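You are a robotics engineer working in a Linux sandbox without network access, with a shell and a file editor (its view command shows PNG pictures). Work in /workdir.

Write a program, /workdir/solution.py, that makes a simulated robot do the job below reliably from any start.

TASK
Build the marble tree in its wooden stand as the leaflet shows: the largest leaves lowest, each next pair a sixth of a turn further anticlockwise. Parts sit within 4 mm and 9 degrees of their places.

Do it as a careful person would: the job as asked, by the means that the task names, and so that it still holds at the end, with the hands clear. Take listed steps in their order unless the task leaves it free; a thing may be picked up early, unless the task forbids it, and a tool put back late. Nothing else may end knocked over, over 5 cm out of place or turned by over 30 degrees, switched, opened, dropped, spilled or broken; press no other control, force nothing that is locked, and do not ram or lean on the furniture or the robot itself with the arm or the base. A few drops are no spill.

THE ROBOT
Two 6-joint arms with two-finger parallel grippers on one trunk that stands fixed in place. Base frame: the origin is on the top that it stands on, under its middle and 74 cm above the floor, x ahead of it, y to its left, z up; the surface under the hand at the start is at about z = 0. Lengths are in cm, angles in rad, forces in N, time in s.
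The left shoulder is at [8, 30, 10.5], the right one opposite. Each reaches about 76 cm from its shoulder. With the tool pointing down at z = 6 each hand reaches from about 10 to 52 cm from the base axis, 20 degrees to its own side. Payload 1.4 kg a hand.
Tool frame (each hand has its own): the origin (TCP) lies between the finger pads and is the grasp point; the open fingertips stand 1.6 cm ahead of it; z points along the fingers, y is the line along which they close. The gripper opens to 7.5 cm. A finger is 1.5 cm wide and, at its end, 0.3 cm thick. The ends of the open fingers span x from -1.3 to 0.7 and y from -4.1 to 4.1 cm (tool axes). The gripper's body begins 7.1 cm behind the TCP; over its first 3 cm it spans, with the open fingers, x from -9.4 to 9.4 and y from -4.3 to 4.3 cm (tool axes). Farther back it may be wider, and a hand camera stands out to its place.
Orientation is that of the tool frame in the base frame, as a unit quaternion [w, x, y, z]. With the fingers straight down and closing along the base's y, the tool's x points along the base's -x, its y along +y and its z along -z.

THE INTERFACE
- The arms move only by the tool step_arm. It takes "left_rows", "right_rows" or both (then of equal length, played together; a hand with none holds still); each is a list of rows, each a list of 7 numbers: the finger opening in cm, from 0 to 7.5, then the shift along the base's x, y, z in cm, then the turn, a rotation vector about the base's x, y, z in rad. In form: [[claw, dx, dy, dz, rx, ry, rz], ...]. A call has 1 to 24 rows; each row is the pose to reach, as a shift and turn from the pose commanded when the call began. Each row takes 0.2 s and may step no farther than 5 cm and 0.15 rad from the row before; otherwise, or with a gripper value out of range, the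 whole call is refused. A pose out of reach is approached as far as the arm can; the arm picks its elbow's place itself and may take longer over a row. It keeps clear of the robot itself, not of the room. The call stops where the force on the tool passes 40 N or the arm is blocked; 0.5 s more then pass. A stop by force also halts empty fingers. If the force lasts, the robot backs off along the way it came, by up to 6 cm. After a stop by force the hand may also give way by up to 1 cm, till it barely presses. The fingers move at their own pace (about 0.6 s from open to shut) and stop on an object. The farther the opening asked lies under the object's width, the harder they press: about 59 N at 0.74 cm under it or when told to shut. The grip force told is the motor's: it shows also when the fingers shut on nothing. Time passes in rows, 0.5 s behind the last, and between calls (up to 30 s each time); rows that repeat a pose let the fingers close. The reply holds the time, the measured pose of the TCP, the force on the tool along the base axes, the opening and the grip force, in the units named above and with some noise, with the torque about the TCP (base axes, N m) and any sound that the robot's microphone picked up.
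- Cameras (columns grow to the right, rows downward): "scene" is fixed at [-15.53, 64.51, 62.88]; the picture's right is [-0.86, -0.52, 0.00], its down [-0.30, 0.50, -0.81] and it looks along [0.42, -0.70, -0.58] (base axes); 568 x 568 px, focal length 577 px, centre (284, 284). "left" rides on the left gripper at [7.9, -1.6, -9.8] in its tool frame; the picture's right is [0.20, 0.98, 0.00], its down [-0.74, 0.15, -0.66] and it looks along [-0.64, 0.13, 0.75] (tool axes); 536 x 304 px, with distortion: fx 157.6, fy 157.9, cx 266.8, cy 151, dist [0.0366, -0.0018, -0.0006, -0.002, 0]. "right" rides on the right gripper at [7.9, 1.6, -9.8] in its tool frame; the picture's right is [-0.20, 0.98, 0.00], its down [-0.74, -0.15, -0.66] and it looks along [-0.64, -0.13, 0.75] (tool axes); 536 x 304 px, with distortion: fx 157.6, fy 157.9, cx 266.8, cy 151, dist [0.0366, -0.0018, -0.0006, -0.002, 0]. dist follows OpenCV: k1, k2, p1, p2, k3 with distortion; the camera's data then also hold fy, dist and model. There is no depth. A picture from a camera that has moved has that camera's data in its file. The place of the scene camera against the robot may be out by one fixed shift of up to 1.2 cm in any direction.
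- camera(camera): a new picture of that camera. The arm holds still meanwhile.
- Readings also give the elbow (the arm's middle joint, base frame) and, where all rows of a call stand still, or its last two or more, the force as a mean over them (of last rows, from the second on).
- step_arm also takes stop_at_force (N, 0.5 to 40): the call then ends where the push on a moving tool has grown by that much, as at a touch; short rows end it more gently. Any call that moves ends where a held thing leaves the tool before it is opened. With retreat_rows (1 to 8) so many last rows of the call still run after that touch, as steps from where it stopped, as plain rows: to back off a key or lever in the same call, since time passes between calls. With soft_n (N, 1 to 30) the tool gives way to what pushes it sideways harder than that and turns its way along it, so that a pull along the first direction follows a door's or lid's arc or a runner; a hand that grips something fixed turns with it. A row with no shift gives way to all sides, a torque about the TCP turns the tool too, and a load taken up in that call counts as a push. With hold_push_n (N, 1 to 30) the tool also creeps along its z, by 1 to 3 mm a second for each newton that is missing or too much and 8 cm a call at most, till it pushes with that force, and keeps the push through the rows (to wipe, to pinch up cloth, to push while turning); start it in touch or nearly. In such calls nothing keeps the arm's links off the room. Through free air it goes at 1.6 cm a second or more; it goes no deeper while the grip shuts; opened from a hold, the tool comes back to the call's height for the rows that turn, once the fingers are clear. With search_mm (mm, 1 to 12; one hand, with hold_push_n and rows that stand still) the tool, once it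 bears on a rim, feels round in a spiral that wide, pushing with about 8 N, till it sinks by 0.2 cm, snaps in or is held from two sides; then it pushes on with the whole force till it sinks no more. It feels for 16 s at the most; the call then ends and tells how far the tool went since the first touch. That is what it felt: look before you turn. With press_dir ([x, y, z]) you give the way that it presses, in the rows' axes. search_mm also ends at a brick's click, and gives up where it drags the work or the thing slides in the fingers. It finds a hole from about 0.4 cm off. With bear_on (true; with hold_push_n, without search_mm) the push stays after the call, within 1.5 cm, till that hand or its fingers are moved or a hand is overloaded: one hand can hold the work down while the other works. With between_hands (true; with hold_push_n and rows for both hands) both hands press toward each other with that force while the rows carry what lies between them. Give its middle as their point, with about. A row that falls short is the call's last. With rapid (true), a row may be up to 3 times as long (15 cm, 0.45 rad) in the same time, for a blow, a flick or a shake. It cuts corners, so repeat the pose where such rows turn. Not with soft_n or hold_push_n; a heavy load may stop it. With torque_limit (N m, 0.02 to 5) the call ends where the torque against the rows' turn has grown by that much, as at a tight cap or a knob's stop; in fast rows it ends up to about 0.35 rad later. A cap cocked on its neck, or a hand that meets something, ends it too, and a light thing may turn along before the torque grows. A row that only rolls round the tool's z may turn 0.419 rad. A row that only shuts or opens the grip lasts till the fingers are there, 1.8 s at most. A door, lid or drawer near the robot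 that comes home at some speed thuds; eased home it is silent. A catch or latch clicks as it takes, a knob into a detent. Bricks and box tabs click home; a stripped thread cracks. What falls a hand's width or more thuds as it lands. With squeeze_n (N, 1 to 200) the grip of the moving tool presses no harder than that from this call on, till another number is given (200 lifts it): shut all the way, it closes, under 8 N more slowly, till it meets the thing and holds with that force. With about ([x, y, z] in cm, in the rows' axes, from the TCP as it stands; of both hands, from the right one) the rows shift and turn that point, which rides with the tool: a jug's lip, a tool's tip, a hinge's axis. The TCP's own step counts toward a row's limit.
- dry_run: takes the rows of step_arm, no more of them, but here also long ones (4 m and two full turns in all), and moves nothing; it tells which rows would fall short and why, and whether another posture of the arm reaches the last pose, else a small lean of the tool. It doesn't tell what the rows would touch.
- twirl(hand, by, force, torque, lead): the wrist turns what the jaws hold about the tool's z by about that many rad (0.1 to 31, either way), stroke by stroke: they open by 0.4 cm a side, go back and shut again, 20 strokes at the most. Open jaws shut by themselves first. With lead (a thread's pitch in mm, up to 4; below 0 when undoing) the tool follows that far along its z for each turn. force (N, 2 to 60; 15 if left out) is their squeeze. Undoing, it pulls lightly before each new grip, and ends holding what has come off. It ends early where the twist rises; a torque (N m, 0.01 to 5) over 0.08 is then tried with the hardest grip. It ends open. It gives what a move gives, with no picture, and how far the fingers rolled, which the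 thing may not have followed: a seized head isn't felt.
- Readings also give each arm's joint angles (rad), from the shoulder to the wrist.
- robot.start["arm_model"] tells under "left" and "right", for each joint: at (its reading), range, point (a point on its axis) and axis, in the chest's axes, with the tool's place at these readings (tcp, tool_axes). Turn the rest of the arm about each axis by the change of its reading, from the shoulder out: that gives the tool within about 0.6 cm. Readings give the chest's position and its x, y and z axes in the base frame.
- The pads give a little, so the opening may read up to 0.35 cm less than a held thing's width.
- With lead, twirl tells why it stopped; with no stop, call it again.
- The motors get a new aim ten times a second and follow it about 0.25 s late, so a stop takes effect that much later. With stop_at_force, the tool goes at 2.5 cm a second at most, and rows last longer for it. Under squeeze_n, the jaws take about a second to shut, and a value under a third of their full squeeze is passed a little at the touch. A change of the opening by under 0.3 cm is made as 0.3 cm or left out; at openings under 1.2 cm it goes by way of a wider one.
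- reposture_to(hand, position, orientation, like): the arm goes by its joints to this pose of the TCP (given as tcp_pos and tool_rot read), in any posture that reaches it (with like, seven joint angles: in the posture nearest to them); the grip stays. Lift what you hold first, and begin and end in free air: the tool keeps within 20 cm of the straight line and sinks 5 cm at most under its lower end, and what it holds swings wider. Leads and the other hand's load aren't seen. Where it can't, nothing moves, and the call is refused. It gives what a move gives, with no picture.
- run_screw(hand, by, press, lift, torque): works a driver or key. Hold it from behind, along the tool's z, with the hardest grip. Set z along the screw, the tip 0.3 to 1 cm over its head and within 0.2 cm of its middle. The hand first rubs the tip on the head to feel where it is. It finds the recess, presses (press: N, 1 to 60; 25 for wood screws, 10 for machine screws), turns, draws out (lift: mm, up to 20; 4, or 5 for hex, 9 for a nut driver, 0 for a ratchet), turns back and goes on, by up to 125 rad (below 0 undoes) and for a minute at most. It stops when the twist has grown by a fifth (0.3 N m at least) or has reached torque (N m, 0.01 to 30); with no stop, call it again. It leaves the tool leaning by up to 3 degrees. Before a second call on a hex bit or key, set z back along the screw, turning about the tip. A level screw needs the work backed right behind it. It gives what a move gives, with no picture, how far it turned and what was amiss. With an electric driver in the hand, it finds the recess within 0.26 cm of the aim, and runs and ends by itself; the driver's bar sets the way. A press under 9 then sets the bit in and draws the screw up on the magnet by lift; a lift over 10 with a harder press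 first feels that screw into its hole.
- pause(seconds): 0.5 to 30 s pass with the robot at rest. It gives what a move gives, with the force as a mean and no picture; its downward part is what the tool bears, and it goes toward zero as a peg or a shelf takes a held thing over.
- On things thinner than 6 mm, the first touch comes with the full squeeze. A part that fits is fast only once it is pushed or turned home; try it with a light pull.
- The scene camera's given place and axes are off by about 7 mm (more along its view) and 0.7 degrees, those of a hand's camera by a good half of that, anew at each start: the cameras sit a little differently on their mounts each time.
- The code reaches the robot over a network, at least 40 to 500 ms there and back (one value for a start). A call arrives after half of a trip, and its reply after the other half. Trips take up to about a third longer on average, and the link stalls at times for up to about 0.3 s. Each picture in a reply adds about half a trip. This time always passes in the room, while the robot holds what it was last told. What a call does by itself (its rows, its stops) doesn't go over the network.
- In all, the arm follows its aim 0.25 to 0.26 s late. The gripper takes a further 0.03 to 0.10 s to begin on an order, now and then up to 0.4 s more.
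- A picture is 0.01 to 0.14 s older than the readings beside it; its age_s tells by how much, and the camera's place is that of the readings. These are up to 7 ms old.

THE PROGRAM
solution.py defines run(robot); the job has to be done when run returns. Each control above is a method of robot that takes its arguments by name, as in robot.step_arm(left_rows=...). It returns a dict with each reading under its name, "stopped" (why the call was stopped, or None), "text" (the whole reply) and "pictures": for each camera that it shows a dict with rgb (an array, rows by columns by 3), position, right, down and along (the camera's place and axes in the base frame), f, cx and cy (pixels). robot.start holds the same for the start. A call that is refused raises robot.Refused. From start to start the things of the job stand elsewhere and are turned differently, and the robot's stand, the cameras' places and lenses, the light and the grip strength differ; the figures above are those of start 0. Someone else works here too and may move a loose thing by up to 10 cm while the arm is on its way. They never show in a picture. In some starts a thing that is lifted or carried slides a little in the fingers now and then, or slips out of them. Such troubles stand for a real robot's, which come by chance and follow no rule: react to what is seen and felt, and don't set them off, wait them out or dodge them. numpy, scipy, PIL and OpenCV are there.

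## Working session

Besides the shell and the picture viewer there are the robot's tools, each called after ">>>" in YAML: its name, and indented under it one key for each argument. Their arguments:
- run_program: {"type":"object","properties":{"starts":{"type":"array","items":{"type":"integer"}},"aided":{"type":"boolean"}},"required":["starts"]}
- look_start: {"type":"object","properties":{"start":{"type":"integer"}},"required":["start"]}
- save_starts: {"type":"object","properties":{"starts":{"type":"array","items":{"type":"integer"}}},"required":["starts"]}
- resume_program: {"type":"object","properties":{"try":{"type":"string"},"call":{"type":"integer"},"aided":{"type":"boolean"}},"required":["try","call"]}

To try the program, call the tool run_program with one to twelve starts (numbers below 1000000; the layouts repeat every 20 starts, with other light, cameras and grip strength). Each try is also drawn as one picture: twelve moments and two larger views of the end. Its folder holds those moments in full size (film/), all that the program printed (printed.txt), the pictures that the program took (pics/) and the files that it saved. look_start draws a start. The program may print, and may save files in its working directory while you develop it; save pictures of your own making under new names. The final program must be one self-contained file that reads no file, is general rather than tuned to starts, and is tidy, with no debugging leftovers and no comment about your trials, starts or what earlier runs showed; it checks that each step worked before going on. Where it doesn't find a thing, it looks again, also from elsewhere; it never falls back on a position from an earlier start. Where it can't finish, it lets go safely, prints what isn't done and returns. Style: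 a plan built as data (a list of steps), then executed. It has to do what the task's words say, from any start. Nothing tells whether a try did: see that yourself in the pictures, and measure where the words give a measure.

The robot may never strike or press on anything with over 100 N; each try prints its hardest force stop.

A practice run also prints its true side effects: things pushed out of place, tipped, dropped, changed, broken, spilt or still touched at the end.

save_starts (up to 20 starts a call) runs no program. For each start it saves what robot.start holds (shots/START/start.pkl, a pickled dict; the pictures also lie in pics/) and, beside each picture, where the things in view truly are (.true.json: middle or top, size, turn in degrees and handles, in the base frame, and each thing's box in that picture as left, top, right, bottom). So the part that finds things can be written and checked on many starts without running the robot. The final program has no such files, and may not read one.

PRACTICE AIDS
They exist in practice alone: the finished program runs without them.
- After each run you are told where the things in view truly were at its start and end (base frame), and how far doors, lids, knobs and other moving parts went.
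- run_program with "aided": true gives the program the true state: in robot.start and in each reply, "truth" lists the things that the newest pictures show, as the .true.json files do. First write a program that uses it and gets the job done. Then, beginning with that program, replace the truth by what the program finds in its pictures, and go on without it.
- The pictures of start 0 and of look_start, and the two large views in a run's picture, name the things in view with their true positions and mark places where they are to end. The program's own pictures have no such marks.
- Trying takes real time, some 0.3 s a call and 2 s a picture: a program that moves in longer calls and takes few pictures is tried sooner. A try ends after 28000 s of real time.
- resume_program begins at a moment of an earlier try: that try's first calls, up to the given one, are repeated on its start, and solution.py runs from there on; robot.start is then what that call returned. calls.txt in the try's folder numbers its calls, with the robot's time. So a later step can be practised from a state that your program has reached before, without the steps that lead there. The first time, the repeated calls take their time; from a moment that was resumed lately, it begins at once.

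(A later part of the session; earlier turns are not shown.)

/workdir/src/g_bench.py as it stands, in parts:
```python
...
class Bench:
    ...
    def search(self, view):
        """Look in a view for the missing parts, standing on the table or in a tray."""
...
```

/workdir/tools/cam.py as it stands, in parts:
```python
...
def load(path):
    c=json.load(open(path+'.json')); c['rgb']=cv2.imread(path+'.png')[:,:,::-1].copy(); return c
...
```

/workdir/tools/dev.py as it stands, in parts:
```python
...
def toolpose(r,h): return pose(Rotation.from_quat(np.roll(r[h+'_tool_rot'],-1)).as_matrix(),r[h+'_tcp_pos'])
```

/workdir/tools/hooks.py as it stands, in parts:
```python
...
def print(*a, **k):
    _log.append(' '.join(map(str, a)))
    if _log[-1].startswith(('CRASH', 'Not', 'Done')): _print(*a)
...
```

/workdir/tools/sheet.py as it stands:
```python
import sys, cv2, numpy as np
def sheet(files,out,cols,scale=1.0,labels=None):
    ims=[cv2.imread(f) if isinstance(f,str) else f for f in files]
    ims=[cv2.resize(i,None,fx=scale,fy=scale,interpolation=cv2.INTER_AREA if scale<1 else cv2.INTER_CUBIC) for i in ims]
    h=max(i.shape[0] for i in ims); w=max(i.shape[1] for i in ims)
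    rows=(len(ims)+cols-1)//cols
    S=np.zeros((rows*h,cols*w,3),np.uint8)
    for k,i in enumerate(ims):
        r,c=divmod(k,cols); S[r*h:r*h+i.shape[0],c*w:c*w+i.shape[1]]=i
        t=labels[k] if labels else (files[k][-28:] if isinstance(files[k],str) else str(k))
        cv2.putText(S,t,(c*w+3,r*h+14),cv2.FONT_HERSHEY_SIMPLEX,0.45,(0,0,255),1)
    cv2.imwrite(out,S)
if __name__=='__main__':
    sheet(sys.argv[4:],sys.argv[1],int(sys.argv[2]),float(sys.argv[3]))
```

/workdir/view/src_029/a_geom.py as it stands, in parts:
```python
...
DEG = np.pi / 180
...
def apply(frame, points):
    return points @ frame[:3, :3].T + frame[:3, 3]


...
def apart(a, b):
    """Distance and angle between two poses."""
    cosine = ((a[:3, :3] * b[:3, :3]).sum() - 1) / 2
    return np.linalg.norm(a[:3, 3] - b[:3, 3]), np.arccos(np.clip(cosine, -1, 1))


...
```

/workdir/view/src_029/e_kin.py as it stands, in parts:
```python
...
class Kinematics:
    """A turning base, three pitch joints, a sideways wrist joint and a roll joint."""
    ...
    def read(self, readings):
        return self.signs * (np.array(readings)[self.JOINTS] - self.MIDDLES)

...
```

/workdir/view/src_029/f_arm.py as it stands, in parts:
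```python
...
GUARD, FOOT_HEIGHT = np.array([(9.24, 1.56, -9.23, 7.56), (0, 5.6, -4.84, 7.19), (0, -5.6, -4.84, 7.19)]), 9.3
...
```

```bash
cd /workdir; f() { sed -E 's/ +/ /g; s/\[ /[/g' | cut -c1-$1; }; grep -B7 -A3 -m2 "SHORT" runs/031_start4/debug.txt | grep -v "^      " | f 260; echo; grep -B7 -A3 -m3 "SHORT" runs/031_start6/debug.txt | grep -v "^      " | f 260; echo;  grep -B3 -A1 -m1 "SHORT" runs/031_start3/debug.txt | grep -v "^      " | f 260; cat tools/q4.py
```

```text
Trouble: no hand can take the yellow leaf pair.
 look#233 call1044 r sta0.86 pur0.88 blu0.66 gre0.92 bud0.97 tru0.86 tru0.76 tru0.91 tru0.93
 turn stand 72 [-0.19 0.4 -0.02 -2.27 0.07 0. ]
 move left cost 16.04 rough w3.6 at [10.88 14.71 1.16] lean 180 (tilt 40 side 0 head -29) to [49.74 30.3 6.83] lean 60 (tilt -80 side 0 head -120) cpu 409
 look#234 call1047 l yel0.89 ora0.96 red0.96
 SHORT 1048 out of reach, approached as far as the arm can: row 5 (row 5: the arm would meet the robot's body; short by 0.3 cm and 0.0 rad) right_tcp_pos: [25.7, -35.21, 17
Trouble: the arm fell short.
 move left cost 15.76 rough w3.6 at [10.88 14.72 1.22] lean 180 (tilt 40 side 0 head -29) to [49.74 30.3 6.83] lean 60 (tilt -80 side 0 head -120) cpu 411
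 look#235 call1050 l yel0.92 ora0.99 red0.97
 SHORT 1051 out of reach, approached as far as the arm can: row 4 (row 4: the arm would meet the robot's body; short by 1.0 cm and 0.0 rad) right_tcp_pos: [25.71, -35.2, 17
Trouble: the arm fell short.
 move left cost 15.74 rough w3.6 at [10.87 14.72 1.23] lean 180 (tilt 40 side 0 head -29) to [49.74 30.3 6.83] lean 60 (tilt -80 side 0 head -120) cpu 412
 look#236 call1053 l yel0.92 ora0.98 red0.96

 look#77 call364 l sta0.57 pur0.50 blu0.76 gre0.86 tru0.78 tru0.95 tru0.85 tru0.43
 settle call365 miss [0.12 -0.06 1.04] [-0.2 -1.38 -0.02] lead [0.01 -0.16 0.51] F [0.1, 0.6, -0.2] w 4.06
 look#78 call366 l sta0.38 pur0.82 blu0.79 gre0.85 tru0.85 tru0.95 tru0.71 tru0.71
 settle call367 miss [0.1 0.07 0.04] [-0.06 -0.01 0.01] lead [-0.05 -0.13 -0.53] F [0.4, 0.8, 0.9] w 4.06
 grasp call368 miss [0.15 -0.05 0.01] [-0.2 -0.03 0.05] lead [-0.09 -0.16 -0.55] F [0.5, 1.2, 0.8] w 4.06
 SHORT 373 out of reach, approached as far as the arm can: row 7 (row 7: the arm would meet the robot's body; short by 0.6 cm and 0.0 rad) right_tcp_pos: [25.27, -35.6, 17
Trouble: the arm fell short.
 settle call376 miss [-0.06 -0.15 -0.05] [-0.42 0.23 -0.29] lead [-0.09 -0.16 -0.55] F [0.4, 0.0, 0.2] w 2.7
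 look#79 call382 r sta0.52 pur0.71 blu0.85 gre0.90 ora1.00 tru0.56 tru0.76
--
 look#86 call406 l sta0.46 pur0.87 blu0.86 gre0.96 yel0.84 ora0.81 tru0.79 tru0.92
 settle call407 miss [-0.09 -0.07 0.07] [-0.33 0.29 -0.53] lead [-0.02 -0.09 -0.26] F [-0.1, 0.0, 0.6] w 4.11
 look#87 call408 l sta0.36 pur0.93 blu0.98 gre0.99 yel0.87 ora0.79 tru0.86
 settle call409 miss [0.01 -0.02 -0.04] [-0.37 0.09 -0.6 ] lead [0.03 -0.06 -0.3 ] F [1.4, -0.5, 0.6] w 4.11
 grasp call410 miss [0.01 -0.01 -0.04] [-0.38 0.28 -0.54] lead [0.02 -0.05 -0.28] F [-0.2, 0.0, -0.1] w 4.11
 SHORT 413 out of reach, approached as far as the arm can: row 9 (row 9: the arm would meet the robot's body; short by 0.6 cm and 0.052 rad) right_tcp_pos: [25.06, -35.44,
Trouble: the arm fell short.
 settle call415 miss [0.16 0.07 0.54] [0.37 0.13 -0.58] lead [0.02 -0.05 -0.28] F [0.3, -0.7, -0.2] w 2.7
 settle call416 miss [0.04 -0. -0.06] [0.37 0.13 -0.58] lead [-0.14 -0.09 -0.82] F [0.5, -1.1, 0.1] w 2.7
--
 look#90 call427 l sta0.45 pur0.99 blu0.88 gre0.96 tru0.74 tru0.91 tru0.78
 settle call428 miss [-0. 0.01 -0.05] [0.07 -0.25 -0.6 ] lead [-0.16 -0.08 -0.79] F [0.4, 0.1, 0.8] w 4.11
 look#91 call429 l sta0.33 pur0.97 blu0.91 gre0.77 tru0.88 tru0.92 tru0.91 tru0.87
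 settle call430 miss [0.06 -0.01 0.01] [0.49 -0.03 -0.55] lead [-0.16 -0.09 -0.76] F [0.4, 0.2, 0.5] w 4.11
 grasp call431 miss [0.04 -0.01 0.01] [0.49 -0.03 -0.55] lead [-0.19 -0.09 -0.77] F [-0.4, 1.0, 0.7] w 4.11
 SHORT 436 out of reach, approached as far as the arm can: row 7 (row 7: the arm would meet the robot's body; short by 0.6 cm and 0.0 rad) right_tcp_pos: [25.4, -35.48, 17
Trouble: the arm fell short.
Trouble: there is no free way.
Trouble: there is no free way.

 grasp call781 miss [-0.04 -0.04 -0.08] [0.21 -0.59 -0.01] lead [-0.08 -0.07 -0.37] F [-0.2, 0.0, 1.0] w 4.06
 settle call786 miss [-0.02 -0.15 -0.35] [0.06 -0.62 -0.14] lead [-0.08 -0.07 -0.37] F [0.1, 0.3, -0.1] w 2.7
 settle call787 miss [0.01 0.04 0.11] [0.21 -0.67 -0.07] lead [-0.07 -0. -0.01] F [0.8, 0.0, 0.8] w 2.7
 SHORT 788 out of reach, approached as far as the arm can: row 4 (row 4: the arm would meet the robot's body; short by 0.4 cm and 0.0 rad) right_tcp_pos: [25.66, -35.13, 1
Trouble: the arm fell short.
import pickle,sys
C=pickle.load(open(sys.argv[1]+'/calls.pkl','rb'))
for n,k,r in C:
    if int(sys.argv[2])<=n<=int(sys.argv[3]):
        h=[x for x in k if x.endswith('rows')][0][:-4]; print(n,len(k[h+'rows']),round(k[h+'rows'][-1][0],1),r[h+'tcp_pos'],r[h+'force'],r[h+'grip_width'],r[h+'gripper_force'],r['text'][r['text'].find('sound'):][:50].replace('\n',' ') if 'sound' in r['text'] else '')
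```

```bash
cd /workdir; export OMP_NUM_THREADS=1; cat > tools/q7.py <<'E'
# all 'would meet the robot's body' rows: where the hand stopped
from dev import *
import re
S=pickle.load(open('shots/0/start.pkl','rb')); K={h:Kinematics(S['arm_model'][h],np.array(S['chest position'])) for h in ('left','right')}
for d in sorted(g for r in sys.argv[1:] for g in glob.glob(f'runs/{r}_*')):
    try: C=pickle.load(open(d+'/calls.pkl','rb'))
    except FileNotFoundError: continue
    last=None
    for n,k,r in C:
        if "robot's body" in r['text']:
            h=[x for x in k if x.endswith('rows')][0][:-5]; T=toolpose(r,h); a=K[h].read(r[h+'_joint angles'])
            if last is not None and apart(T,last)[0]<1.5: continue
            last=T; c=apply(T,GUARD[:,:3]*[1,1 if h=='right' else -1,1])-K[h].base; c[:,2]=np.maximum(c[:,2]-FOOT_HEIGHT,0)
            print(d[5:],n,h[0],T[:3,3].round(1),'z',T[:3,2],'x',T[:3,0],'w',r[h+'_grip_width'],'ang',(a/DEG).round(),'guard',np.linalg.norm(c,axis=1)-GUARD[:,3],len(k[h+'_rows']),re.search(r'can: (rows? [^(]*)',r['text']).group(1))
E
python3 tools/q7.py 030 031 | sed -E 's/ +/ /g; s/\[ /[/g'; grep -E "^  move" runs/031_start6/debug.txt | tail -22 | head -4 | sed -E 's/ +/ /g; s/\[ /[/g' | cut -c1-170
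```

```text
030_start5 1001 l [7. 10.5 7.9] z [-0.38 -0.52 -0.77] x [-0.35 -0.69 0.63] w 2.48 ang [-42. -35. 155. 56. 40. -104.] guard [17.24 14.13 7.33] 7 row 1 
031_start3 788 l [9.5 15. 2.8] z [0.5 -0.03 -0.86] x [0.86 0.01 0.5 ] w 2.7 ang [-120. -8. 147. 56. -26. 56.] guard [8.45 2.18 13.33] 4 row 4 
031_start4 1048 l [3.2 15.3 5.8] z [0.48 -0.37 -0.8 ] x [-0.73 0.33 -0.59] w 4.87 ang [-127. -33. 145. 68. -37. -100.] guard [10.09 12.29 1.24] 7 row 5 
031_start6 373 l [9.6 15.3 3.4] z [0.54 -0.02 -0.84] x [0.84 0.03 0.54] w 2.7 ang [-122. -7. 146. 59. -28. 52.] guard [8.15 1.86 13.03] 7 row 7 
031_start6 413 l [15.3 14.4 9.6] z [0.34 -0.32 -0.88] x [-0.04 0.94 -0.35] w 2.7 ang [-75. -36. 138. 54. -14. 12.] guard [0.1 8.17 12.27] 24 row 9 
031_start6 436 l [9.8 15.4 3.8] z [0.56 -0.02 -0.83] x [0.83 0.02 0.55] w 2.73 ang [-122. -7. 146. 60. -29. 52.] guard [8.36 1.81 12.98] 7 row 7 
 move right cost 0.76 true w1.2 at [22.26 -36.03 0.4 ] lean 0 (tilt 25 side 0 head 31) to [32.6 -8.48 1.6 ] lean 0 (tilt 25 side -0 head 57) cpu 7
 move left cost 0.61 true w2.8 at [29.64 13.76 0.4 ] lean 0 (tilt 25 side 0 head -35) to [32.38 -8.52 3. ] lean 0 (tilt 25 side 0 head -33) cpu 14
 move right cost 0.70 true w1.2 at [21.69 -30. 0.41] lean 0 (tilt 25 side -0 head -37) to [32.3 -8.68 4.19] lean 0 (tilt 25 side -0 head 57) cpu 19
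 move left cost 1.91 true w2.8 at [22.44 26.82 0.4 ] lean 0 (tilt 25 side 0 head 77) to [32.3 -8.71 5.58] lean 0 (tilt 25 side -0 head -48) cpu 27
```

```bash
cd /workdir; f() { sed -E 's/ +/ /g; s/\[ /[/g; s/Trouble: //; s/ cpu.*//' | cut -c1-$1; }; sed -n '/== put on trunk piece 4/,$p' runs/031_start6/debug.txt | grep -E "^  move|Trouble|RECOG|grasp|STOP|SHORT" | f 175 | head -50
```

```text
 move right cost 0.47 true w1.2 at [27.98 -36.09 0.39] lean 1 (tilt 25 side 0 head -28) to [32.29 -8.8 9.39] lean 0 (tilt 25 side 0 head 56)
 grasp call238 miss [-0.01 -0.01 -0.04] [-0.38 -0.35 -0.16] lead [-0.01 0.01 -0.33] F [0.2, 0.3, -0.1] w 2.99
DROP trunk piece r 4.1 z 15.8
dev drop.
 RECOG None true [([36.2, -24.3, 2.2], 21, -19.0)] 1.7s
 RECOG None true [([36.2, -24.3, 2.2], 21, -19.0)] 1.7s
 RECOG [37.41 -25.53 0.46] lean 104 yaw 146 true [([36.2, -24.3, 2.2], 21, -19.0)] 1.2s
 RECOG [36. -24.53 2.08] lean 14 yaw 33 true [([36.2, -24.3, 2.2], 21, -19.0)] 1.2s
 RECOG [36.12 -24.5 2.05] lean 10 yaw 37 true [([36.2, -24.3, 2.2], 21, -19.0)] 1.2s
 move right cost 0.79 true w1.2 at [36.47 -24.64 0.29] lean 16 (tilt 40 side -7 head 6) to [32.34 -8.84 9.39] lean 0 (tilt 25 side -0 head 56)
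 grasp call260 miss [0.19 0. 0.03] [0.05 -0.7 -0.08] lead [-0.09 -0.03 -0.4 ] F [-0.8, 0.9, 0.6] w 2.99
the fingers did not get hold of the trunk piece.
 RECOG [37.37 -24.52 1.93] lean 0 yaw 86 true [([37.4, -24.7, 1.9], 0, -35.0)] 1.5s
 RECOG [37.54 -24.49 1.73] lean 1 yaw 85 true [([37.4, -24.7, 1.9], 0, -35.0)] 1.7s
 move right cost 0.43 true w1.2 at [37.52 -24.5 -0.12] lean 1 (tilt 25 side -0 head -5) to [32.35 -8.83 9.39] lean 0 (tilt 25 side 0 head 56)
 grasp call273 miss [-0.04 -0.01 -0.1 ] [-0.1 -0.75 -0.06] lead [-0.07 0. -0.55] F [-0.3, -0.8, 0.3] w 2.99
DROP trunk piece r 5.6 z 15.2
dev drop.
DIG trunk piece [36.15 -12.79 17.04] found False tree 7
 move left cost 5.81 true w2.8 at [32.27 -8.79 8.18] lean 0 (tilt 25 side -0 head -64) to [37.89 26.84 0.42] lean 0 (tilt 25 side 0 head -7)
 grasp call286 miss [0.13 -0.02 0.15] [-0.01 -0.35 -0.13] lead [0.07 -0.16 0.47] F [0.1, -1.1, 0.2] w 3.74
 grasp call287 miss [0.2 -0.01 0.13] [-0.06 -0.52 -0.2 ] lead [0.07 -0.16 0.47] F [1.2, -0.8, 1.1] w 3.74
 grasp call288 miss [0.19 -0. 0.12] [-0.11 -0.66 -0.2 ] lead [0.07 -0.16 0.47] F [0.3, -0.4, 1.2] w 3.74
 RECOG [38.91 -25.02 1.86] lean 108 yaw 121 true [([39.7, -25.6, 1.2], 108, 158.0)] 0.9s
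 RECOG [39.62 -25.29 1.15] lean 111 yaw 150 true [([39.7, -25.6, 1.2], 108, 158.0)] 1.6s
 move right cost 6.82 rough w2.8 at [38.79 -23.69 1.6 ] lean 108 (tilt 7 side 5 head -66) to [17.87 -6.77 1.75] lean 108 (tilt 7 side 0 head 60)
 grasp call307 miss [0.09 -0.07 0.02] [0.11 -0.51 -0.06] lead [-0.14 -0.21 -0.52] F [1.3, 0.7, 0.5] w 4.11
 move left cost 0.59 true w2.8 at [38.02 26.88 0.42] lean 0 (tilt 25 side 0 head -7) to [32.29 -8.69 8.19] lean 0 (tilt 25 side -0 head -63)
 grasp call325 miss [0.29 -0.04 0.15] [-0.1 -0.47 -0.36] lead [-0.09 -0.01 -0.49] F [0.3, -0.2, 0.9] w 3.74
 grasp call326 miss [0.29 -0.04 0.11] [-0.1 -0.47 -0.36] lead [-0.09 -0.01 -0.49] F [0.4, 0.2, 2.9] w 3.74
 RECOG [18.55 -6.7 2.26] lean 8 yaw -93 true [([19.1, -6.1, 1.2], 110, -111.0)] 2.1s
 RECOG [18.99 -6.04 1.37] lean 109 yaw -116 true [([19.1, -6.1, 1.2], 110, -111.0)] 2.1s
 RECOG [19.03 -5.83 1.08] lean 109 yaw -111 true [([19.1, -6.1, 1.2], 110, -111.0)] 2.3s
 move left cost 8.23 rough w2.8 at [18.36 -7.47 1.76] lean 109 (tilt 39 side 0 head -111) to [9.91 15.5 0.83] lean 36 (tilt -34 side 0 head 180)
 grasp call368 miss [0.15 -0.05 0.01] [-0.2 -0.03 0.05] lead [-0.09 -0.16 -0.55] F [0.5, 1.2, 0.8] w 4.06
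 SHORT 373 out of reach, approached as far as the arm can: row 7 (row 7: the arm would meet the robot's body; short by 0.6 cm and 0.0 rad) right_tcp_pos: [25.27, -35.6, 17
the arm fell short.
 RECOG [15.37 -11.8 2.3 ] lean 3 yaw -119 true [([16.0, -11.0, 1.2], 110, -120.0)] 1.9s
 RECOG [15.89 -10.96 1.35] lean 109 yaw -124 true [([16.0, -11.0, 1.2], 110, -120.0)] 2.0s
 RECOG [15.96 -10.79 1.06] lean 109 yaw -127 true [([16.0, -11.0, 1.2], 110, -120.0)] 2.2s
 move left cost 8.37 rough w2.8 at [15.04 -12.32 1.79] lean 109 (tilt 39 side -2 head -120) to [9.91 15.5 0.83] lean 36 (tilt -34 side 0 head 180)
 grasp call393 miss [0. -0.03 0.09] [-0.4 0.16 -0.65] lead [-0.06 -0.11 -0.54] F [0.1, -0.4, 0.2] w 4.11
there is no free way.
 RECOG [19.48 1.04 1.08] lean 111 yaw -61 true [([19.5, 0.9, 1.2], 110, -59.0)] 1.1s
 RECOG [19.5 1.05 1.01] lean 112 yaw -60 true [([19.5, 0.9, 1.2], 110, -59.0)] 2.4s
 move left cost 7.75 rough w2.8 at [20.34 -0.4 1.77] lean 111 (tilt 46 side 0 head -59) to [10.06 15.5 0.71] lean 31 (tilt -34 side 0 head 180)
 grasp call410 miss [0.01 -0.01 -0.04] [-0.38 0.28 -0.54] lead [0.02 -0.05 -0.28] F [-0.2, 0.0, -0.1] w 4.11
 SHORT 413 out of reach, approached as far as the arm can: row 9 (row 9: the arm would meet the robot's body; short by 0.6 cm and 0.052 rad) right_tcp_pos: [25.06, -35.44,
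the arm fell short.
 RECOG [17.48 -2.36 1.4 ] lean 109 yaw -88 true [([17.6, -2.4, 1.2], 110, -89.0)] 2.1s
```

```bash
cd /workdir; f() { sed -E 's/ +/ /g; s/\[ /[/g; s/Trouble: //; s/ cpu.*//; s/ lead.* F/ F/' | cut -c1-$1; }; sed -n '/== put on trunk piece 4/,$p' runs/031_start3/debug.txt | grep -E "^  move|Trouble|RECOG|grasp|STOP|SHORT|  turn" | grep -v "dev drop" | f 165 | awk '/did not get hold of the trunk/{n++} n<4' | cut -c1-165 | awk '!/RECOG/{if(r)print r; r=""; print} /RECOG/{r=$0}'
```

```text
 move right cost 0.47 true w1.2 at [31.21 -30.41 0.4 ] lean 1 (tilt 24 side -0 head 9) to [29.11 -8.32 9.42] lean 0 (tilt 25 side 0 head 66)
 turn trunk piece 18 [-0.27 -0. -0.05 -1.35 0.61 0. ]
 turn trunk piece 39 [-0.27 0.01 -0.05 -2.48 0.61 0. ]
 grasp call280 miss [-0.04 -0.02 -0.06] [-0.3 -0.51 -0.17] F [0.2, -0.2, 0.9] w 2.99
DROP trunk piece r 1.4 z 13.7
 RECOG [39.63 -25.96 1.36] lean 90 yaw -140 true [([39.7, -26.0, 1.5], 86, -133.0)] 1.3s
 move right cost 6.16 rough w2.8 at [38.38 -24.43 1.37] lean 85 (tilt -15 side 10 head -53) to [32.07 -22.39 0.73] lean 25 (tilt 45 side -0 head 30)
 grasp call299 miss [0.06 0.03 0.5 ] [-0.49 -0.71 -0.24] F [1.6, -0.8, 4.0] w 4.09
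 grasp call300 miss [0.06 0.05 0.47] [-0.01 -0.73 -0.41] F [0.6, -1.4, 6.3] w 4.09
 grasp call301 miss [0.05 0.09 0.44] [0.35 -0.73 -0.42] F [0.6, -2.6, 7.1] w 4.09
 grasp call302 miss [0.05 0.12 0.43] [0.47 -0.76 -0.48] F [0.6, -2.6, 9.5] w 4.09
the fingers did not get hold of the trunk piece.
 RECOG [39.45 -25.93 1.49] lean 85 yaw -129 true [([39.7, -26.0, 1.5], 86, -133.0)] 1.0s
 move right cost 6.35 rough w2.8 at [38.36 -24.44 1.34] lean 85 (tilt -10 side 10 head -53) to [31.93 -22.47 0.71] lean 31 (tilt 44 side -0 head 30)
 grasp call320 miss [-0.04 0.04 0.39] [-0.58 -0.45 -0.04] F [-0.2, -0.7, 2.3] w 4.09
 grasp call321 miss [-0.04 0.04 0.36] [-0.46 -0.47 -0.19] F [0.9, 0.2, 4.8] w 4.09
 grasp call322 miss [-0.04 0.06 0.34] [-0.1 -0.49 -0.19] F [0.1, -1.6, 6.1] w 4.09
 grasp call323 miss [-0.03 0.09 0.33] [0.39 -0.52 -0.41] F [0.6, -0.2, 9.5] w 4.09
 RECOG [31.21 -42.63 2.22] lean 1 yaw -13 true [([31.7, -42.3, 2.3], 0, -73.0)] 0.9s
 move right cost 0.46 true w1.2 at [31.04 -23.62 0.05] lean 1 (tilt 24 side 0 head 20) to [29.07 -8.34 9.4 ] lean 0 (tilt 25 side -0 head 65)
 turn trunk piece 19 [-0.42 -0.27 0. -0.24 0.66 0. ]
 turn trunk piece 35 [-0.45 -0.26 -0.01 0.06 0.7 0. ]
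 grasp call344 miss [0.06 -0.09 0.04] [0.04 -0.4 -0.33] F [-0.2, -0.5, 1.6] w 3.02
DROP trunk piece r 8.0 z 14.4
 turn stand 33 [-0.52 -0.17 -0.02 3.01 0.02 0. ]
DIG trunk piece [34.06 -14.52 16.2 ] found False tree 7
 move left cost 5.72 true w2.8 at [28.9 -8.53 8.21] lean 0 (tilt 25 side -0 head -53) to [38.38 27.57 0.42] lean 0 (tilt 25 side 0 head -5)
 grasp call359 miss [0.08 -0.08 0.17] [-0.2 -0.79 -0.31] F [0.4, -0.8, 0.6] w 3.77
 grasp call360 miss [0.13 -0.09 0.07] [-0.14 -0.88 -0.3 ] F [0.3, -1.0, 1.5] w 3.77
 RECOG [32.85 -10.14 2.25] lean 92 yaw 1 true [([33.0, -10.0, 2.6], 90, 51.0)] 1.1s
 move left cost 0.26 true w1.2 at [29.13 -8.3 6.8 ] lean 0 (tilt 25 side -0 head -53) to [30.9 14.05 0.37] lean 0 (tilt 25 side 0 head -33)
 turn trunk piece 9 [-0.26 0.07 0.05 0.77 0.18 0. ]
 turn trunk piece 28 [-0.25 0.04 0.05 0.39 0.2 0. ]
 grasp call384 miss [-0.01 0. 0.05] [-0.07 0.03 -0.08] F [0.9, -0.3, 0.8] w 2.96
 move left cost 6.71 true w2.8 at [29.12 -8.26 5.58] lean 0 (tilt 25 side -0 head -83) to [22.95 26.86 0.39] lean 0 (tilt 25 side 0 head 34)
 grasp call399 miss [0.2 0.08 0.44] [0.08 -1.35 0.05] F [1.7, -1.1, 4.2] w 3.8
 grasp call400 miss [0.23 0.06 0.41] [0.14 -1.59 0.01] F [1.1, 0.5, 5.5] w 3.8
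 grasp call401 miss [0.24 0.05 0.39] [0.17 -1.81 0.13] F [0.9, 0.2, 6.6] w 3.8
 grasp call402 miss [0.27 0.04 0.36] [0.16 -2.19 0.08] F [0.8, 0.5, 7.1] w 3.8
 RECOG [32.77 -9.87 2.58] lean 90 yaw 42 true [([33.0, -10.0, 2.6], 90, 51.0)] 1.5s
 move right cost 0.35 true w1.2 at [29.18 -8.25 4.2 ] lean 0 (tilt 25 side 0 head 66) to [31.21 -30.4 0.4 ] lean 0 (tilt 25 side 0 head 7)
 turn trunk piece 19 [-0.22 0.16 -0.05 0.05 0.18 0. ]
 turn trunk piece 37 [-0.2 0.17 -0.05 0.42 0.19 0. ]
 grasp call419 miss [0.02 -0.07 -0.02] [0.03 -0.66 -0.22] F [0.1, -0.1, 1.0] w 2.99
 move right cost 7.86 true w2.8 at [29.18 -8.22 2.97] lean 0 (tilt 25 side 0 head 80) to [32.5 -22. 0. ] lean 0 (tilt 25 side 0 head -15)
 grasp call432 miss [0.07 0.02 0.18] [-0.04 -0.59 -0.32] F [-0.2, -0.6, 0.4] w 3.8
 grasp call433 miss [-0.04 -0.02 -0.1 ] [-0.07 -0.48 -0.22] F [-0.5, -0.3, 0.3] w 3.8
 RECOG [32.76 -9.82 2.56] lean 89 yaw 87 true [([33.0, -10.0, 2.6], 90, 51.0)] 1.3s
 move left cost 6.69 rough w2.8 at [34.15 -11.03 2.64] lean 90 (tilt 25 side 0 head -39) to [20.88 0.48 1.75] lean 108 (tilt 43 side 0 head -60)
 grasp call449 miss [0.1 0. 0.15] [-0.23 -0.22 -0.15] F [-0.7, -0.4, 1.0] w 4.09
 grasp call450 miss [0.05 0.02 -0.06] [-0.23 -0.22 -0.15] F [0.9, 0.1, 0.6] w 4.09
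 turn stand 21 [-0.13 0.11 -0.01 1.36 0.04 0. ]
 turn stand 56 [-0.18 0.1 -0.01 1.72 0.03 0. ]
 turn stand 107 [-0.18 0.09 -0.01 1.31 0.03 0. ]
 move right cost 1.37 true w2.8 at [32.32 -21.94 0.01] lean 0 (tilt 25 side -0 head -15) to [29.22 -8.22 2.99] lean 0 (tilt 25 side 0 head 80)
 grasp call471 miss [0.02 -0.16 0.02] [-0.26 -0.56 -0.15] F [0.3, -0.3, 0.4] w 3.77
 RECOG [19.93 2.18 1.24] lean 111 yaw -55 true [([20.2, 2.0, 1.2], 110, 17.0)] 1.5s
 move right cost 0.39 true w1.2 at [31.04 -30.46 0.41] lean 0 (tilt 25 side 0 head 7) to [29.19 -8.24 4.18] lean 0 (tilt 25 side 0 head 65)
 turn trunk piece 19 [-0.14 -0.11 -0.06 -0.94 0.16 0. ]
 turn trunk piece 38 [-0.13 -0.11 -0.06 -0.66 0.22 0. ]
 grasp call514 miss [-0. -0.03 0.02] [-0.12 -0.4 -0.32] F [-0.3, 0.8, 0.0] w 2.96
 move left cost 1.92 true w2.8 at [23.05 26.84 0.39] lean 0 (tilt 25 side -0 head 76) to [29.22 -8.23 5.58] lean 0 (tilt 25 side -0 head -40)
 grasp call562 miss [0.32 -0.09 0.29] [-0.39 -0.41 -0.2 ] F [0.6, 0.1, 4.6] w 3.8
 grasp call563 miss [0.51 -0.07 0.26] [-0.29 -0.77 -0.21] F [-1.0, 0.4, 5.5] w 3.8
 grasp call564 miss [0.53 -0.06 0.23] [-0.21 -1.14 -0.12] F [-1.9, 0.1, 10.1] w 3.8
 grasp call565 miss [0.57 -0.04 0.23] [-0.3 -1.21 -0.14] F [-2.7, -0.3, 11.6] w 3.8
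 grasp call566 miss [0.62 -0.01 0.18] [-0.09 -1.33 -0.13] F [-3.3, 1.0, 13.6] w 3.8
the fingers did not get hold of the blue leaf pair.
 RECOG [23.37 26.84 1.14] lean 1 yaw 91 true [([23.8, 26.7, 1.0], 0, -89.0)] 0.8s
 move left cost 1.93 true w2.8 at [23.42 26.88 0.44] lean 0 (tilt 25 side 0 head 76) to [29.22 -8.24 5.58] lean 0 (tilt 25 side -0 head -40)
 grasp call579 miss [0.02 -0.01 0.04] [-0.33 0.2 0.05] F [0.6, 0.5, 0.7] w 3.8
 move left cost 0.31 true w1.2 at [31.07 14.04 0.39] lean 0 (tilt 25 side -0 head -37) to [29.23 -8.21 6.79] lean 0 (tilt 25 side -0 head -55)
 turn trunk piece 15 [-0.22 0.24 -0.06 -0.76 0.42 0. ]
 turn trunk piece 26 [-0.21 0.23 -0.06 0.64 0.5 0. ]
 grasp call611 miss [0.01 0. -0.15] [-0.04 -0.08 -0.38] F [-0.1, 0.4, 0.0] w 2.96
 move left cost 0.48 true w2.8 at [38.63 27.59 0.41] lean 0 (tilt 25 side 0 head -4) to [29.27 -8.26 8.19] lean 1 (tilt 25 side -1 head -55)
 grasp call710 miss [0.07 -0.01 0.11] [-0.07 -0.13 -0.24] F [-0.4, -0.4, 1.5] w 3.8
 move left cost 7.36 rough w2.8 at [20.82 0.63 1.77] lean 110 (tilt 45 side 0 head -61) to [10.56 15.5 0.87] lean 31 (tilt -34 side 0 head 180)
 grasp call781 miss [-0.04 -0.04 -0.08] [0.21 -0.59 -0.01] F [-0.2, 0.0, 1.0] w 4.06
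 SHORT 788 out of reach, approached as far as the arm can: row 4 (row 4: the arm would meet the robot's body; short by 0.4 cm and 0.0 rad) right_tcp_pos: [25.66, -35
the arm fell short.
 RECOG [32.52 -22.09 1.07] lean 109 yaw -10 true [([32.6, -22.0, 1.2], 108, 69.0)] 1.0s
 move right cost 7.86 rough w2.8 at [34.21 -22.08 1.75] lean 112 (tilt 42 side -4 head -1) to [17.19 -19.04 0.83] lean 36 (tilt -34 side 0 head -30)
 grasp call810 miss [-0.05 0.02 0.03] [-0.16 -0.4 -0.18] F [-0.1, 0.1, 0.7] w 4.09
 RECOG [25.15 -22.84 1.85] lean 0 yaw 26 true [([25.4, -22.8, 1.9], 0, 86.0)] 1.9s
 move right cost 0.63 true w1.2 at [25.14 -22.85 -0.01] lean 1 (tilt 25 side -1 head -7) to [29.18 -8.27 9.39] lean 0 (tilt 25 side -0 head 66)
 turn trunk piece 9 [-0.25 -0.04 -0.04 -1.55 0.15 0. ]
 turn trunk piece 24 [-0.26 -0.05 -0.04 -1.37 0.12 0. ]
 grasp call829 miss [-0.02 -0.05 0.01] [-0.35 -0.44 -0.29] F [-0.3, 1.3, 0.3] w 2.99
 move left cost 0.89 true w2.8 at [38.49 12.34 0.35] lean 1 (tilt 25 side -0 head -39) to [29.19 -8.21 10.79] lean 0 (tilt 25 side -0 head -38)
 grasp call866 miss [0. 0.05 0.09] [-0.52 0.09 -0.29] F [0.0, -0.9, -0.3] w 3.8
DROP yellow leaf pair r 5.3 z 17.8
 RECOG [41.19 -5.52 1.71] lean 168 yaw 158 true [([41.4, -5.7, 1.7], 166, 160.0)] 2.5s
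 move right cost 6.67 rough w3.6 at [41.3 -5.53 2.21] lean 168 (tilt 4 side 4 head -23) to [31.75 -22. 1.2 ] lean 180 (tilt 15 side 0 head -0)
 grasp call883 miss [-0.01 -0.03 0.06] [-0.1 -0.67 -0.14] F [0.1, 0.1, 0.6] w 4.9
 RECOG [31.8 -22.1 0.59] lean 179 yaw -1 true [([32.0, -22.0, 0.6], 180, -179.0)] 1.1s
 move right cost 6.82 rough w3.6 at [31.82 -22.07 1.16] lean 180 (tilt 0 side -0 head 0) to [41.75 -17.5 1.2 ] lean 180 (tilt 0 side -0 head 90)
 grasp call902 miss [-0.05 -0. -0.09] [0.37 -0.6 -0.02] F [-0.5, -0.9, 0.5] w 4.84
 RECOG [41.61 -17.39 0.69] lean 180 yaw -89 true [([41.8, -17.4, 0.6], 180, -89.0)] 1.7s
 move right cost 5.27 rough w3.6 at [41.61 -17.39 1.29] lean 180 (tilt -0 side 0 head 91) to [32. -22. 1.2] lean 180 (tilt 0 side 0 head -0)
 grasp call922 miss [0.02 0.02 -0.1 ] [0.64 -0.63 -0.16] F [1.1, 1.5, 0.7] w 4.87
 RECOG [31.78 -22.16 0.56] lean 179 yaw 178 true [([32.0, -22.1, 0.6], 180, 180.0)] 1.2s
 move right cost 6.27 rough w3.6 at [31.79 -22.14 1.16] lean 180 (tilt -15 side -0 head -1) to [12.5 -13.75 1.2 ] lean 180 (tilt -15 side 0 head 60)
 grasp call939 miss [0.01 -0.04 0.08] [0.2 -0.55 -0.11] F [-0.8, 0.5, 0.9] w 4.87
 RECOG [12.39 -13.48 0.69] lean 179 yaw 60 true [] 1.2s
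 move left cost 16.15 rough w3.6 at [12.38 -13.45 1.27] lean 179 (tilt 40 side -0 head -120) to [50.74 29.55 6.83] lean 60 (tilt -80 side 0 head -120)
 grasp call960 miss [0.01 -0. 0.22] [-0.24 -0.01 -0.51] F [-1.0, -0.4, -0.1] w 4.76
 grasp call961 miss [-0.01 -0.05 -0.05] [-0.26 0.13 -0.45] F [1.0, 0.0, -0.1] w 4.76
the yellow leaf pair does not come to stand within reach.
 RECOG [49.29 26.76 0.76] lean 1 yaw 47 true [([49.6, 26.4, 0.6], 0, 46.0)] 0.8s
 move left cost 1.67 true w2.8 at [49.39 26.83 -0.02] lean 1 (tilt 25 side -0 head 62) to [29.11 -8.31 10.8 ] lean 0 (tilt 25 side -0 head -68)
 grasp call981 miss [-0.03 0.06 0.23] [-0.37 -0.33 -0.51] F [-0.6, -1.4, 1.1] w 3.74
 grasp call982 miss [0. 0.06 -0.01] [-0.29 -0.26 -0.49] F [0.5, 0.2, 0.6] w 3.74
DROP yellow leaf pair r 6.8 z 24.2
 turn stand 61 [-0.3 -0.06 -0.01 1.48 0.03 0. ]
DIG yellow leaf pair [35.37 -5.63 24.79] found False tree 8
 move left cost 0.33 true w1.2 at [29.09 -8.47 9.4 ] lean 0 (tilt 25 side -0 head -55) to [38.38 27.57 0.42] lean 0 (tilt 25 side 0 head -5)
 turn trunk piece 14 [-0.26 -0.1 0.05 -0.96 0.23 0. ]
 turn trunk piece 37 [-0.26 -0.08 0.05 -0.27 0.23 0. ]
 grasp call997 miss [0.06 -0.04 0.15] [-0.42 0.05 -0.7 ] F [0.6, -0.2, 0.8] w 2.96
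 grasp call998 miss [0.04 -0.03 -0.12] [-0.49 0.17 -0.65] F [0.4, 0.0, 0.5] w 2.96
 move left cost 5.88 true w2.8 at [29.1 -8.4 8.18] lean 0 (tilt 25 side -0 head -70) to [30.9 14.05 0.37] lean 0 (tilt 25 side 0 head -18)
 grasp call1012 miss [0.04 -0.06 0.25] [-0.42 -0.18 -0.39] F [0.2, -0.9, 0.8] w 3.8
 grasp call1013 miss [0.07 -0.07 0.02] [-0.51 -0.34 -0.3 ] F [0.3, -1.8, 1.1] w 3.8
 RECOG [41.64 -4.49 0.56] lean 179 yaw 71 true [([41.8, -4.6, 0.6], 180, -109.0)] 2.6s
 move left cost 0.27 true w1.2 at [29.2 -8.19 6.79] lean 0 (tilt 25 side -0 head -54) to [38.49 12.34 0.35] lean 0 (tilt 25 side 0 head -24)
 turn trunk piece 5 [-0.21 0.09 0.04 -2.2 0.15 0. ]
 turn trunk piece 32 [-0.22 0.08 0.04 0.2 0.13 0. ]
 grasp call1033 miss [-0.02 -0.07 0.17] [-0.55 -0.33 -0.77] F [0.6, -2.1, 1.5] w 2.96
 grasp call1034 miss [0. -0.06 0. ] [-0.55 -0.33 -0.77] F [1.3, -1.3, 1.3] w 2.96
 move left cost 6.77 true w2.8 at [29.15 -8.23 5.57] lean 0 (tilt 25 side -0 head -84) to [22.95 26.86 0.39] lean 0 (tilt 25 side 0 head 34)
 grasp call1048 miss [0.13 -0.02 0.32] [-0.24 -0.34 -0.35] F [1.9, -0.1, 2.6] w 3.77
 grasp call1049 miss [0.14 -0.04 0.28] [-0.34 -0.37 -0.38] F [1.2, 0.0, 4.6] w 3.77
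 grasp call1050 miss [0.15 -0.07 0.26] [-0.37 -0.72 -0.34] F [0.2, 0.0, 6.9] w 3.77
 grasp call1051 miss [0.12 -0.12 0.24] [-0.43 -0.98 -0.4 ] F [-0.3, 0.6, 6.7] w 3.77
 RECOG [41.64 -4.48 0.6 ] lean 179 yaw 71 true [([41.8, -4.6, 0.6], 180, -109.0)] 2.1s
 move right cost 0.34 true w1.2 at [29.18 -8.21 4.19] lean 0 (tilt 25 side 0 head 65) to [31.21 -30.4 0.4 ] lean 0 (tilt 25 side 0 head 7)
 turn trunk piece 1 None
 turn trunk piece 1 None
 grasp call1068 miss [0.16 -0.05 0.04] [-0.21 -0.59 0.05] F [-0.3, 0.7, 0.6] w 2.96
the fingers did not get hold of the trunk piece.
DIG yellow leaf pair [41.66 -4.48 0.59] found True tree 4
 move right cost 0.32 true w1.2 at [29.16 -8.24 4.19] lean 0 (tilt 25 side 0 head 61) to [31.21 -30.4 0.4 ] lean 0 (tilt 25 side 0 head 7)
 turn trunk piece 0 None
 turn trunk piece 0 None
 grasp call1077 miss [-0.1 -0.06 0.06] [-0.39 -0.64 -0.36] F [-0.3, 0.8, 1.1] w 2.99
the fingers did not get hold of the trunk piece.
DIG yellow leaf pair [41.65 -4.48 0.59] found True tree 4
 move right cost 0.31 true w1.2 at [29.09 -8.32 4.19] lean 0 (tilt 25 side 0 head 25) to [31.21 -30.4 0.4 ] lean 0 (tilt 25 side 0 head 7)
 turn trunk piece 0 None
 turn trunk piece 0 None
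 grasp call1090 miss [0.07 0.07 0.05] [-0.31 -0.52 -0.13] F [0.3, -0.1, 0.2] w 2.99
```

```bash
cd /workdir; f() { sed -E 's/ +/ /g; s/\[ /[/g; s/Trouble: //; s/ cpu.*//; s/ lead.* F/ F/' | cut -c1-$1; }; for s in 4 7; do echo "# $s"; sed -n '/== put on trunk piece 4/,$p' runs/031_start$s/debug.txt | grep -E "^  move.*rough|Trouble|RECOG|grasp|STOP" | grep -v "dev drop" | f 150 | awk '/fell short/{n++} n<1' | awk '/RECOG/{r=$0; next} /grasp/{g=$0; next} {if(r)print r; r=""; if(/did not get/)print g; print}' | sed -E 's/\(tilt (-?[0-9]+) side -?[0-9]+ head (-?[0-9]+)\)?/t\1 h\2/g; s/([0-9]\.[0-9])[0-9]/\1/g'; done
```

```text
# 4
DROP trunk piece r 4.3 z 15.0
 RECOG [29.7 -11.6 10.2] lean 7 yaw -116 true [([29.7, -11.8, 10.3], 7, 1.0)] 3.3s
DROP trunk piece r 2.8 z 14.0
 RECOG [24.8 -11.3 2.2] lean 109 yaw -168 true [([25.0, -11.5, 2.4], 108, -93.0)] 1.3s
 move right cost 15.0 rough w2.8 at [23.1 -11.3 3.0] lean 109 t35 h-3 to [16.2 -20.2 1.7] lean 108 t35 h5
 grasp call307 miss [0.6 0. 0.6] [-0.0 -1.9 0.0] F [-1.0, -0.3, 3.0] w 4.0
the fingers did not get hold of the trunk piece.
DIG trunk piece [24.9 -11.3 2.3] found False tree 7
 grasp call320 miss [0.5 -0.0 0.4] [-0.3 -2. 0.0] F [0.1, -1.0, 7.8] w 3.7
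the fingers did not get hold of the green leaf pair.
DIG trunk piece [24.9 -11.3 2.3] found False tree 7
 RECOG [25.4 -12.7 2.3] lean 111 yaw -148 true [([25.6, -13.1, 2.4], 110, -150.0)] 1.3s
 move right cost 7.0 rough w1.2 at [23.9 -13.6 2.9] lean 111 t24 h30 to [37.9 -19.6 1.7] lean 108 t27 h30
 grasp call453 miss [-0.0 -0.1 -0.1] [-0.4 0.8 -0.4] F [0.8, 0.2, 1.5] w 2.5
the fingers did not get hold of the trunk piece.
DIG trunk piece [25.4 -12.7 2.3 ] found False tree 4
 RECOG [24.1 -11.3 2.3 ] lean 109 yaw -143 true [([24.3, -11.7, 2.4], 110, -65.0)] 1.4s
 move right cost 6.1 rough w2.8 at [22.7 -12.3 2.9] lean 109 t26 h36 to [37.9 -19.6 1.7] lean 108 t27 h30
 RECOG [39.5 -18.8 1.1] lean 109 yaw -150 true [([39.8, -19.1, 1.2], 110, -70.0)] 1.1s
 move right cost 5.0 rough w2.8 at [38.1 -19.6 1.7] lean 110 t5 h30 to [16.4 -20. 1.7] lean 108 t7 h-0
 RECOG [18.3 -20.1 0.9] lean 110 yaw 180 true [([18.6, -20.6, 1.2], 110, -100.0)] 2.3s
 move right cost 8.0 rough w2.8 at [16.6 -20.3 1.7] lean 110 t-29 h-4 to [38.5 -19.2 0.8] lean 36 t44 h30
 RECOG [38.2 -19.5 1.7] lean 1 yaw 14 true [([38.5, -19.9, 1.9], 0, -48.0)] 2.0s
DROP yellow leaf pair r 1.0 z 18.5
 RECOG [31.5 -3.0 6.8] lean 162 yaw 145 true [([31.7, -3.5, 6.9], 161, 146.0)] 3.7s
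no hand can take the yellow leaf pair.
no hand can take the yellow leaf pair.
DIG yellow leaf pair [31.5 -3.0 6.8] found True tree 8
 RECOG [40.8 -6.3 0.6 ] lean 180 yaw -79 true [([41.0, -6.7, 0.6], 180, 101.0)] 1.9s
 move right cost 9.6 rough w3.6 at [40.8 -6.3 1.1] lean 180 t10 h101 to [31.5 -20.7 1.2 ] lean 180 t10 h-0
the yellow leaf pair is not where it was seen.
 RECOG [31.5 -20.7 0.5] lean 179 yaw -1 true [([31.7, -21.1, 0.6], 180, 0.0)] 1.2s
 move right cost 8.0 rough w3.6 at [31.5 -20.8 1.2] lean 180 t35 h0 to [11. 14.7 1.2 ] lean 180 t35 h150
 RECOG [10.7 14.7 0.7] lean 178 yaw -29 true [([11.1, 14.2, 0.6], 180, 151.0)] 0.9s
no hand can take the yellow leaf pair.
no hand can take the yellow leaf pair.
no hand can take the yellow leaf pair.
 move left cost 16.0 rough w3.6 at [10.8 14.7 1.1] lean 180 t40 h-29 to [49.7 30.3 6.8] lean 60 t-80 h-120
# 7
DROP trunk piece r 8.0 z 14.0
 RECOG None true [([45.5, -18.3, 1.2], 108, -5.0)] 0.9s
 move right cost 6.8 rough w1.2 at [45.6 -19.8 1.7] lean 107 t3 h109 to [22.4 -19.7 1.7] lean 108 t2 h0
 grasp call361 miss [-0.0 -0.0 0.7] [-0.5 -0.6 -0.1] F [-2.2, 0.8, 10.2] w 2.5
the fingers did not get hold of the trunk piece.
 STOP 364 stopped in row 3 (right hand): the held thing left the tool; the commanded pose is now the measured one [[45.1, -18.9, 9.4], [-1.1, -0.1,
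 RECOG [40.8 -23.0 1.8] lean 0 yaw -8 true [([41.3, -23.2, 1.9], 0, 171.0)] 1.1s
DROP trunk piece r 1.0 z 15.7
DIG trunk piece [32.6 -6.6 17.5] found False tree 7
 RECOG [35.7 -5.7 2.2] lean 108 yaw 64 true [([36.1, -6.0, 2.4], 108, 37.0)] 2.1s
 move right cost 9.1 rough w1.2 at [35.1 -4.0 2.9] lean 108 t-13 h-73 to [22.2 -20.3 1.7] lean 108 t-13 h30
 RECOG [23.3 -19.9 1.4] lean 89 yaw -54 true [([23.9, -20.1, 1.4], 90, 120.0)] 1.5s
 move right cost 6.9 rough w1.2 at [21.8 -20.9 1.3] lean 90 t-10 h31 to [39.9 -19.9 0.7] lean 31 t49 h30
 grasp call616 miss [-0.1 0.2 0.3] [0.5 -0.0 -0.1] F [1.6, -0.3, 11.3] w 2.7
the fingers did not get hold of the trunk piece.
 RECOG [35.0 -40.0 1.4] lean 108 yaw 157 true [([35.4, -40.0, 1.6], 108, 46.0)] 0.7s
 move right cost 4.5 rough w2.8 at [34.3 -38.4 2.0] lean 108 t22 h-64 to [22.2 -19.7 1.7] lean 108 t22 h-0
 RECOG [23.9 -19.6 1.0] lean 108 yaw -133 true [([24.4, -19.8, 1.2], 108, 110.0)] 2.1s
 move right cost 7.8 rough w1.2 at [22.1 -19.9 1.8] lean 109 t-24 h2 to [19.2 0.3 0.8] lean 36 t49 h60
 RECOG [18.8 0.1 1.8] lean 0 yaw -11 true [([19.4, 0.0, 1.9], 0, 109.0)] 1.8s
DROP yellow leaf pair r 8.5 z 17.6
 RECOG [40.1 0.7 0.6] lean 1 yaw 136 true [([40.7, 0.5, 0.6], 0, -44.0)] 2.6s
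DROP yellow leaf pair r 6.5 z 20.0
 RECOG [27.5 3.2 2.4] lean 159 yaw -64 true [([28.1, 3.4, 2.7], 161, 114.0)] 2.0s
no hand can take the yellow leaf pair.
DIG yellow leaf pair [27.5 3.4 2.6] found True tree 8
 RECOG [27.5 3.5 2.6] lean 161 yaw 115 true [([28.1, 3.4, 2.7], 161, 116.0)] 1.8s
 move left cost 8.5 rough w3.6 at [27.4 3.6 3.1] lean 161 t19 h-66 to [17.7 -3. 1.2 ] lean 180 t0 h-90
 RECOG [17.7 -3.1 0.7] lean 179 yaw -90 true [([18.3, -3.0, 0.6], 180, 89.0)] 2.3s
no hand can take the yellow leaf pair.
no hand can take the yellow leaf pair.
no hand can take the yellow leaf pair.
no hand can take the yellow leaf pair.
DIG yellow leaf pair [17.7 -3.1 0.7] found True tree 8
 RECOG [17.6 -3.1 0.7] lean 179 yaw -90 true [([18.3, -3.0, 0.6], 180, 89.0)] 1.2s
 move right cost 8.0 rough w3.6 at [17.7 -3.1 1.3] lean 180 t0 h90 to [30.5 -20.5 1.2] lean 180 t0 h-0
the yellow leaf pair does not show in the fingers.
```

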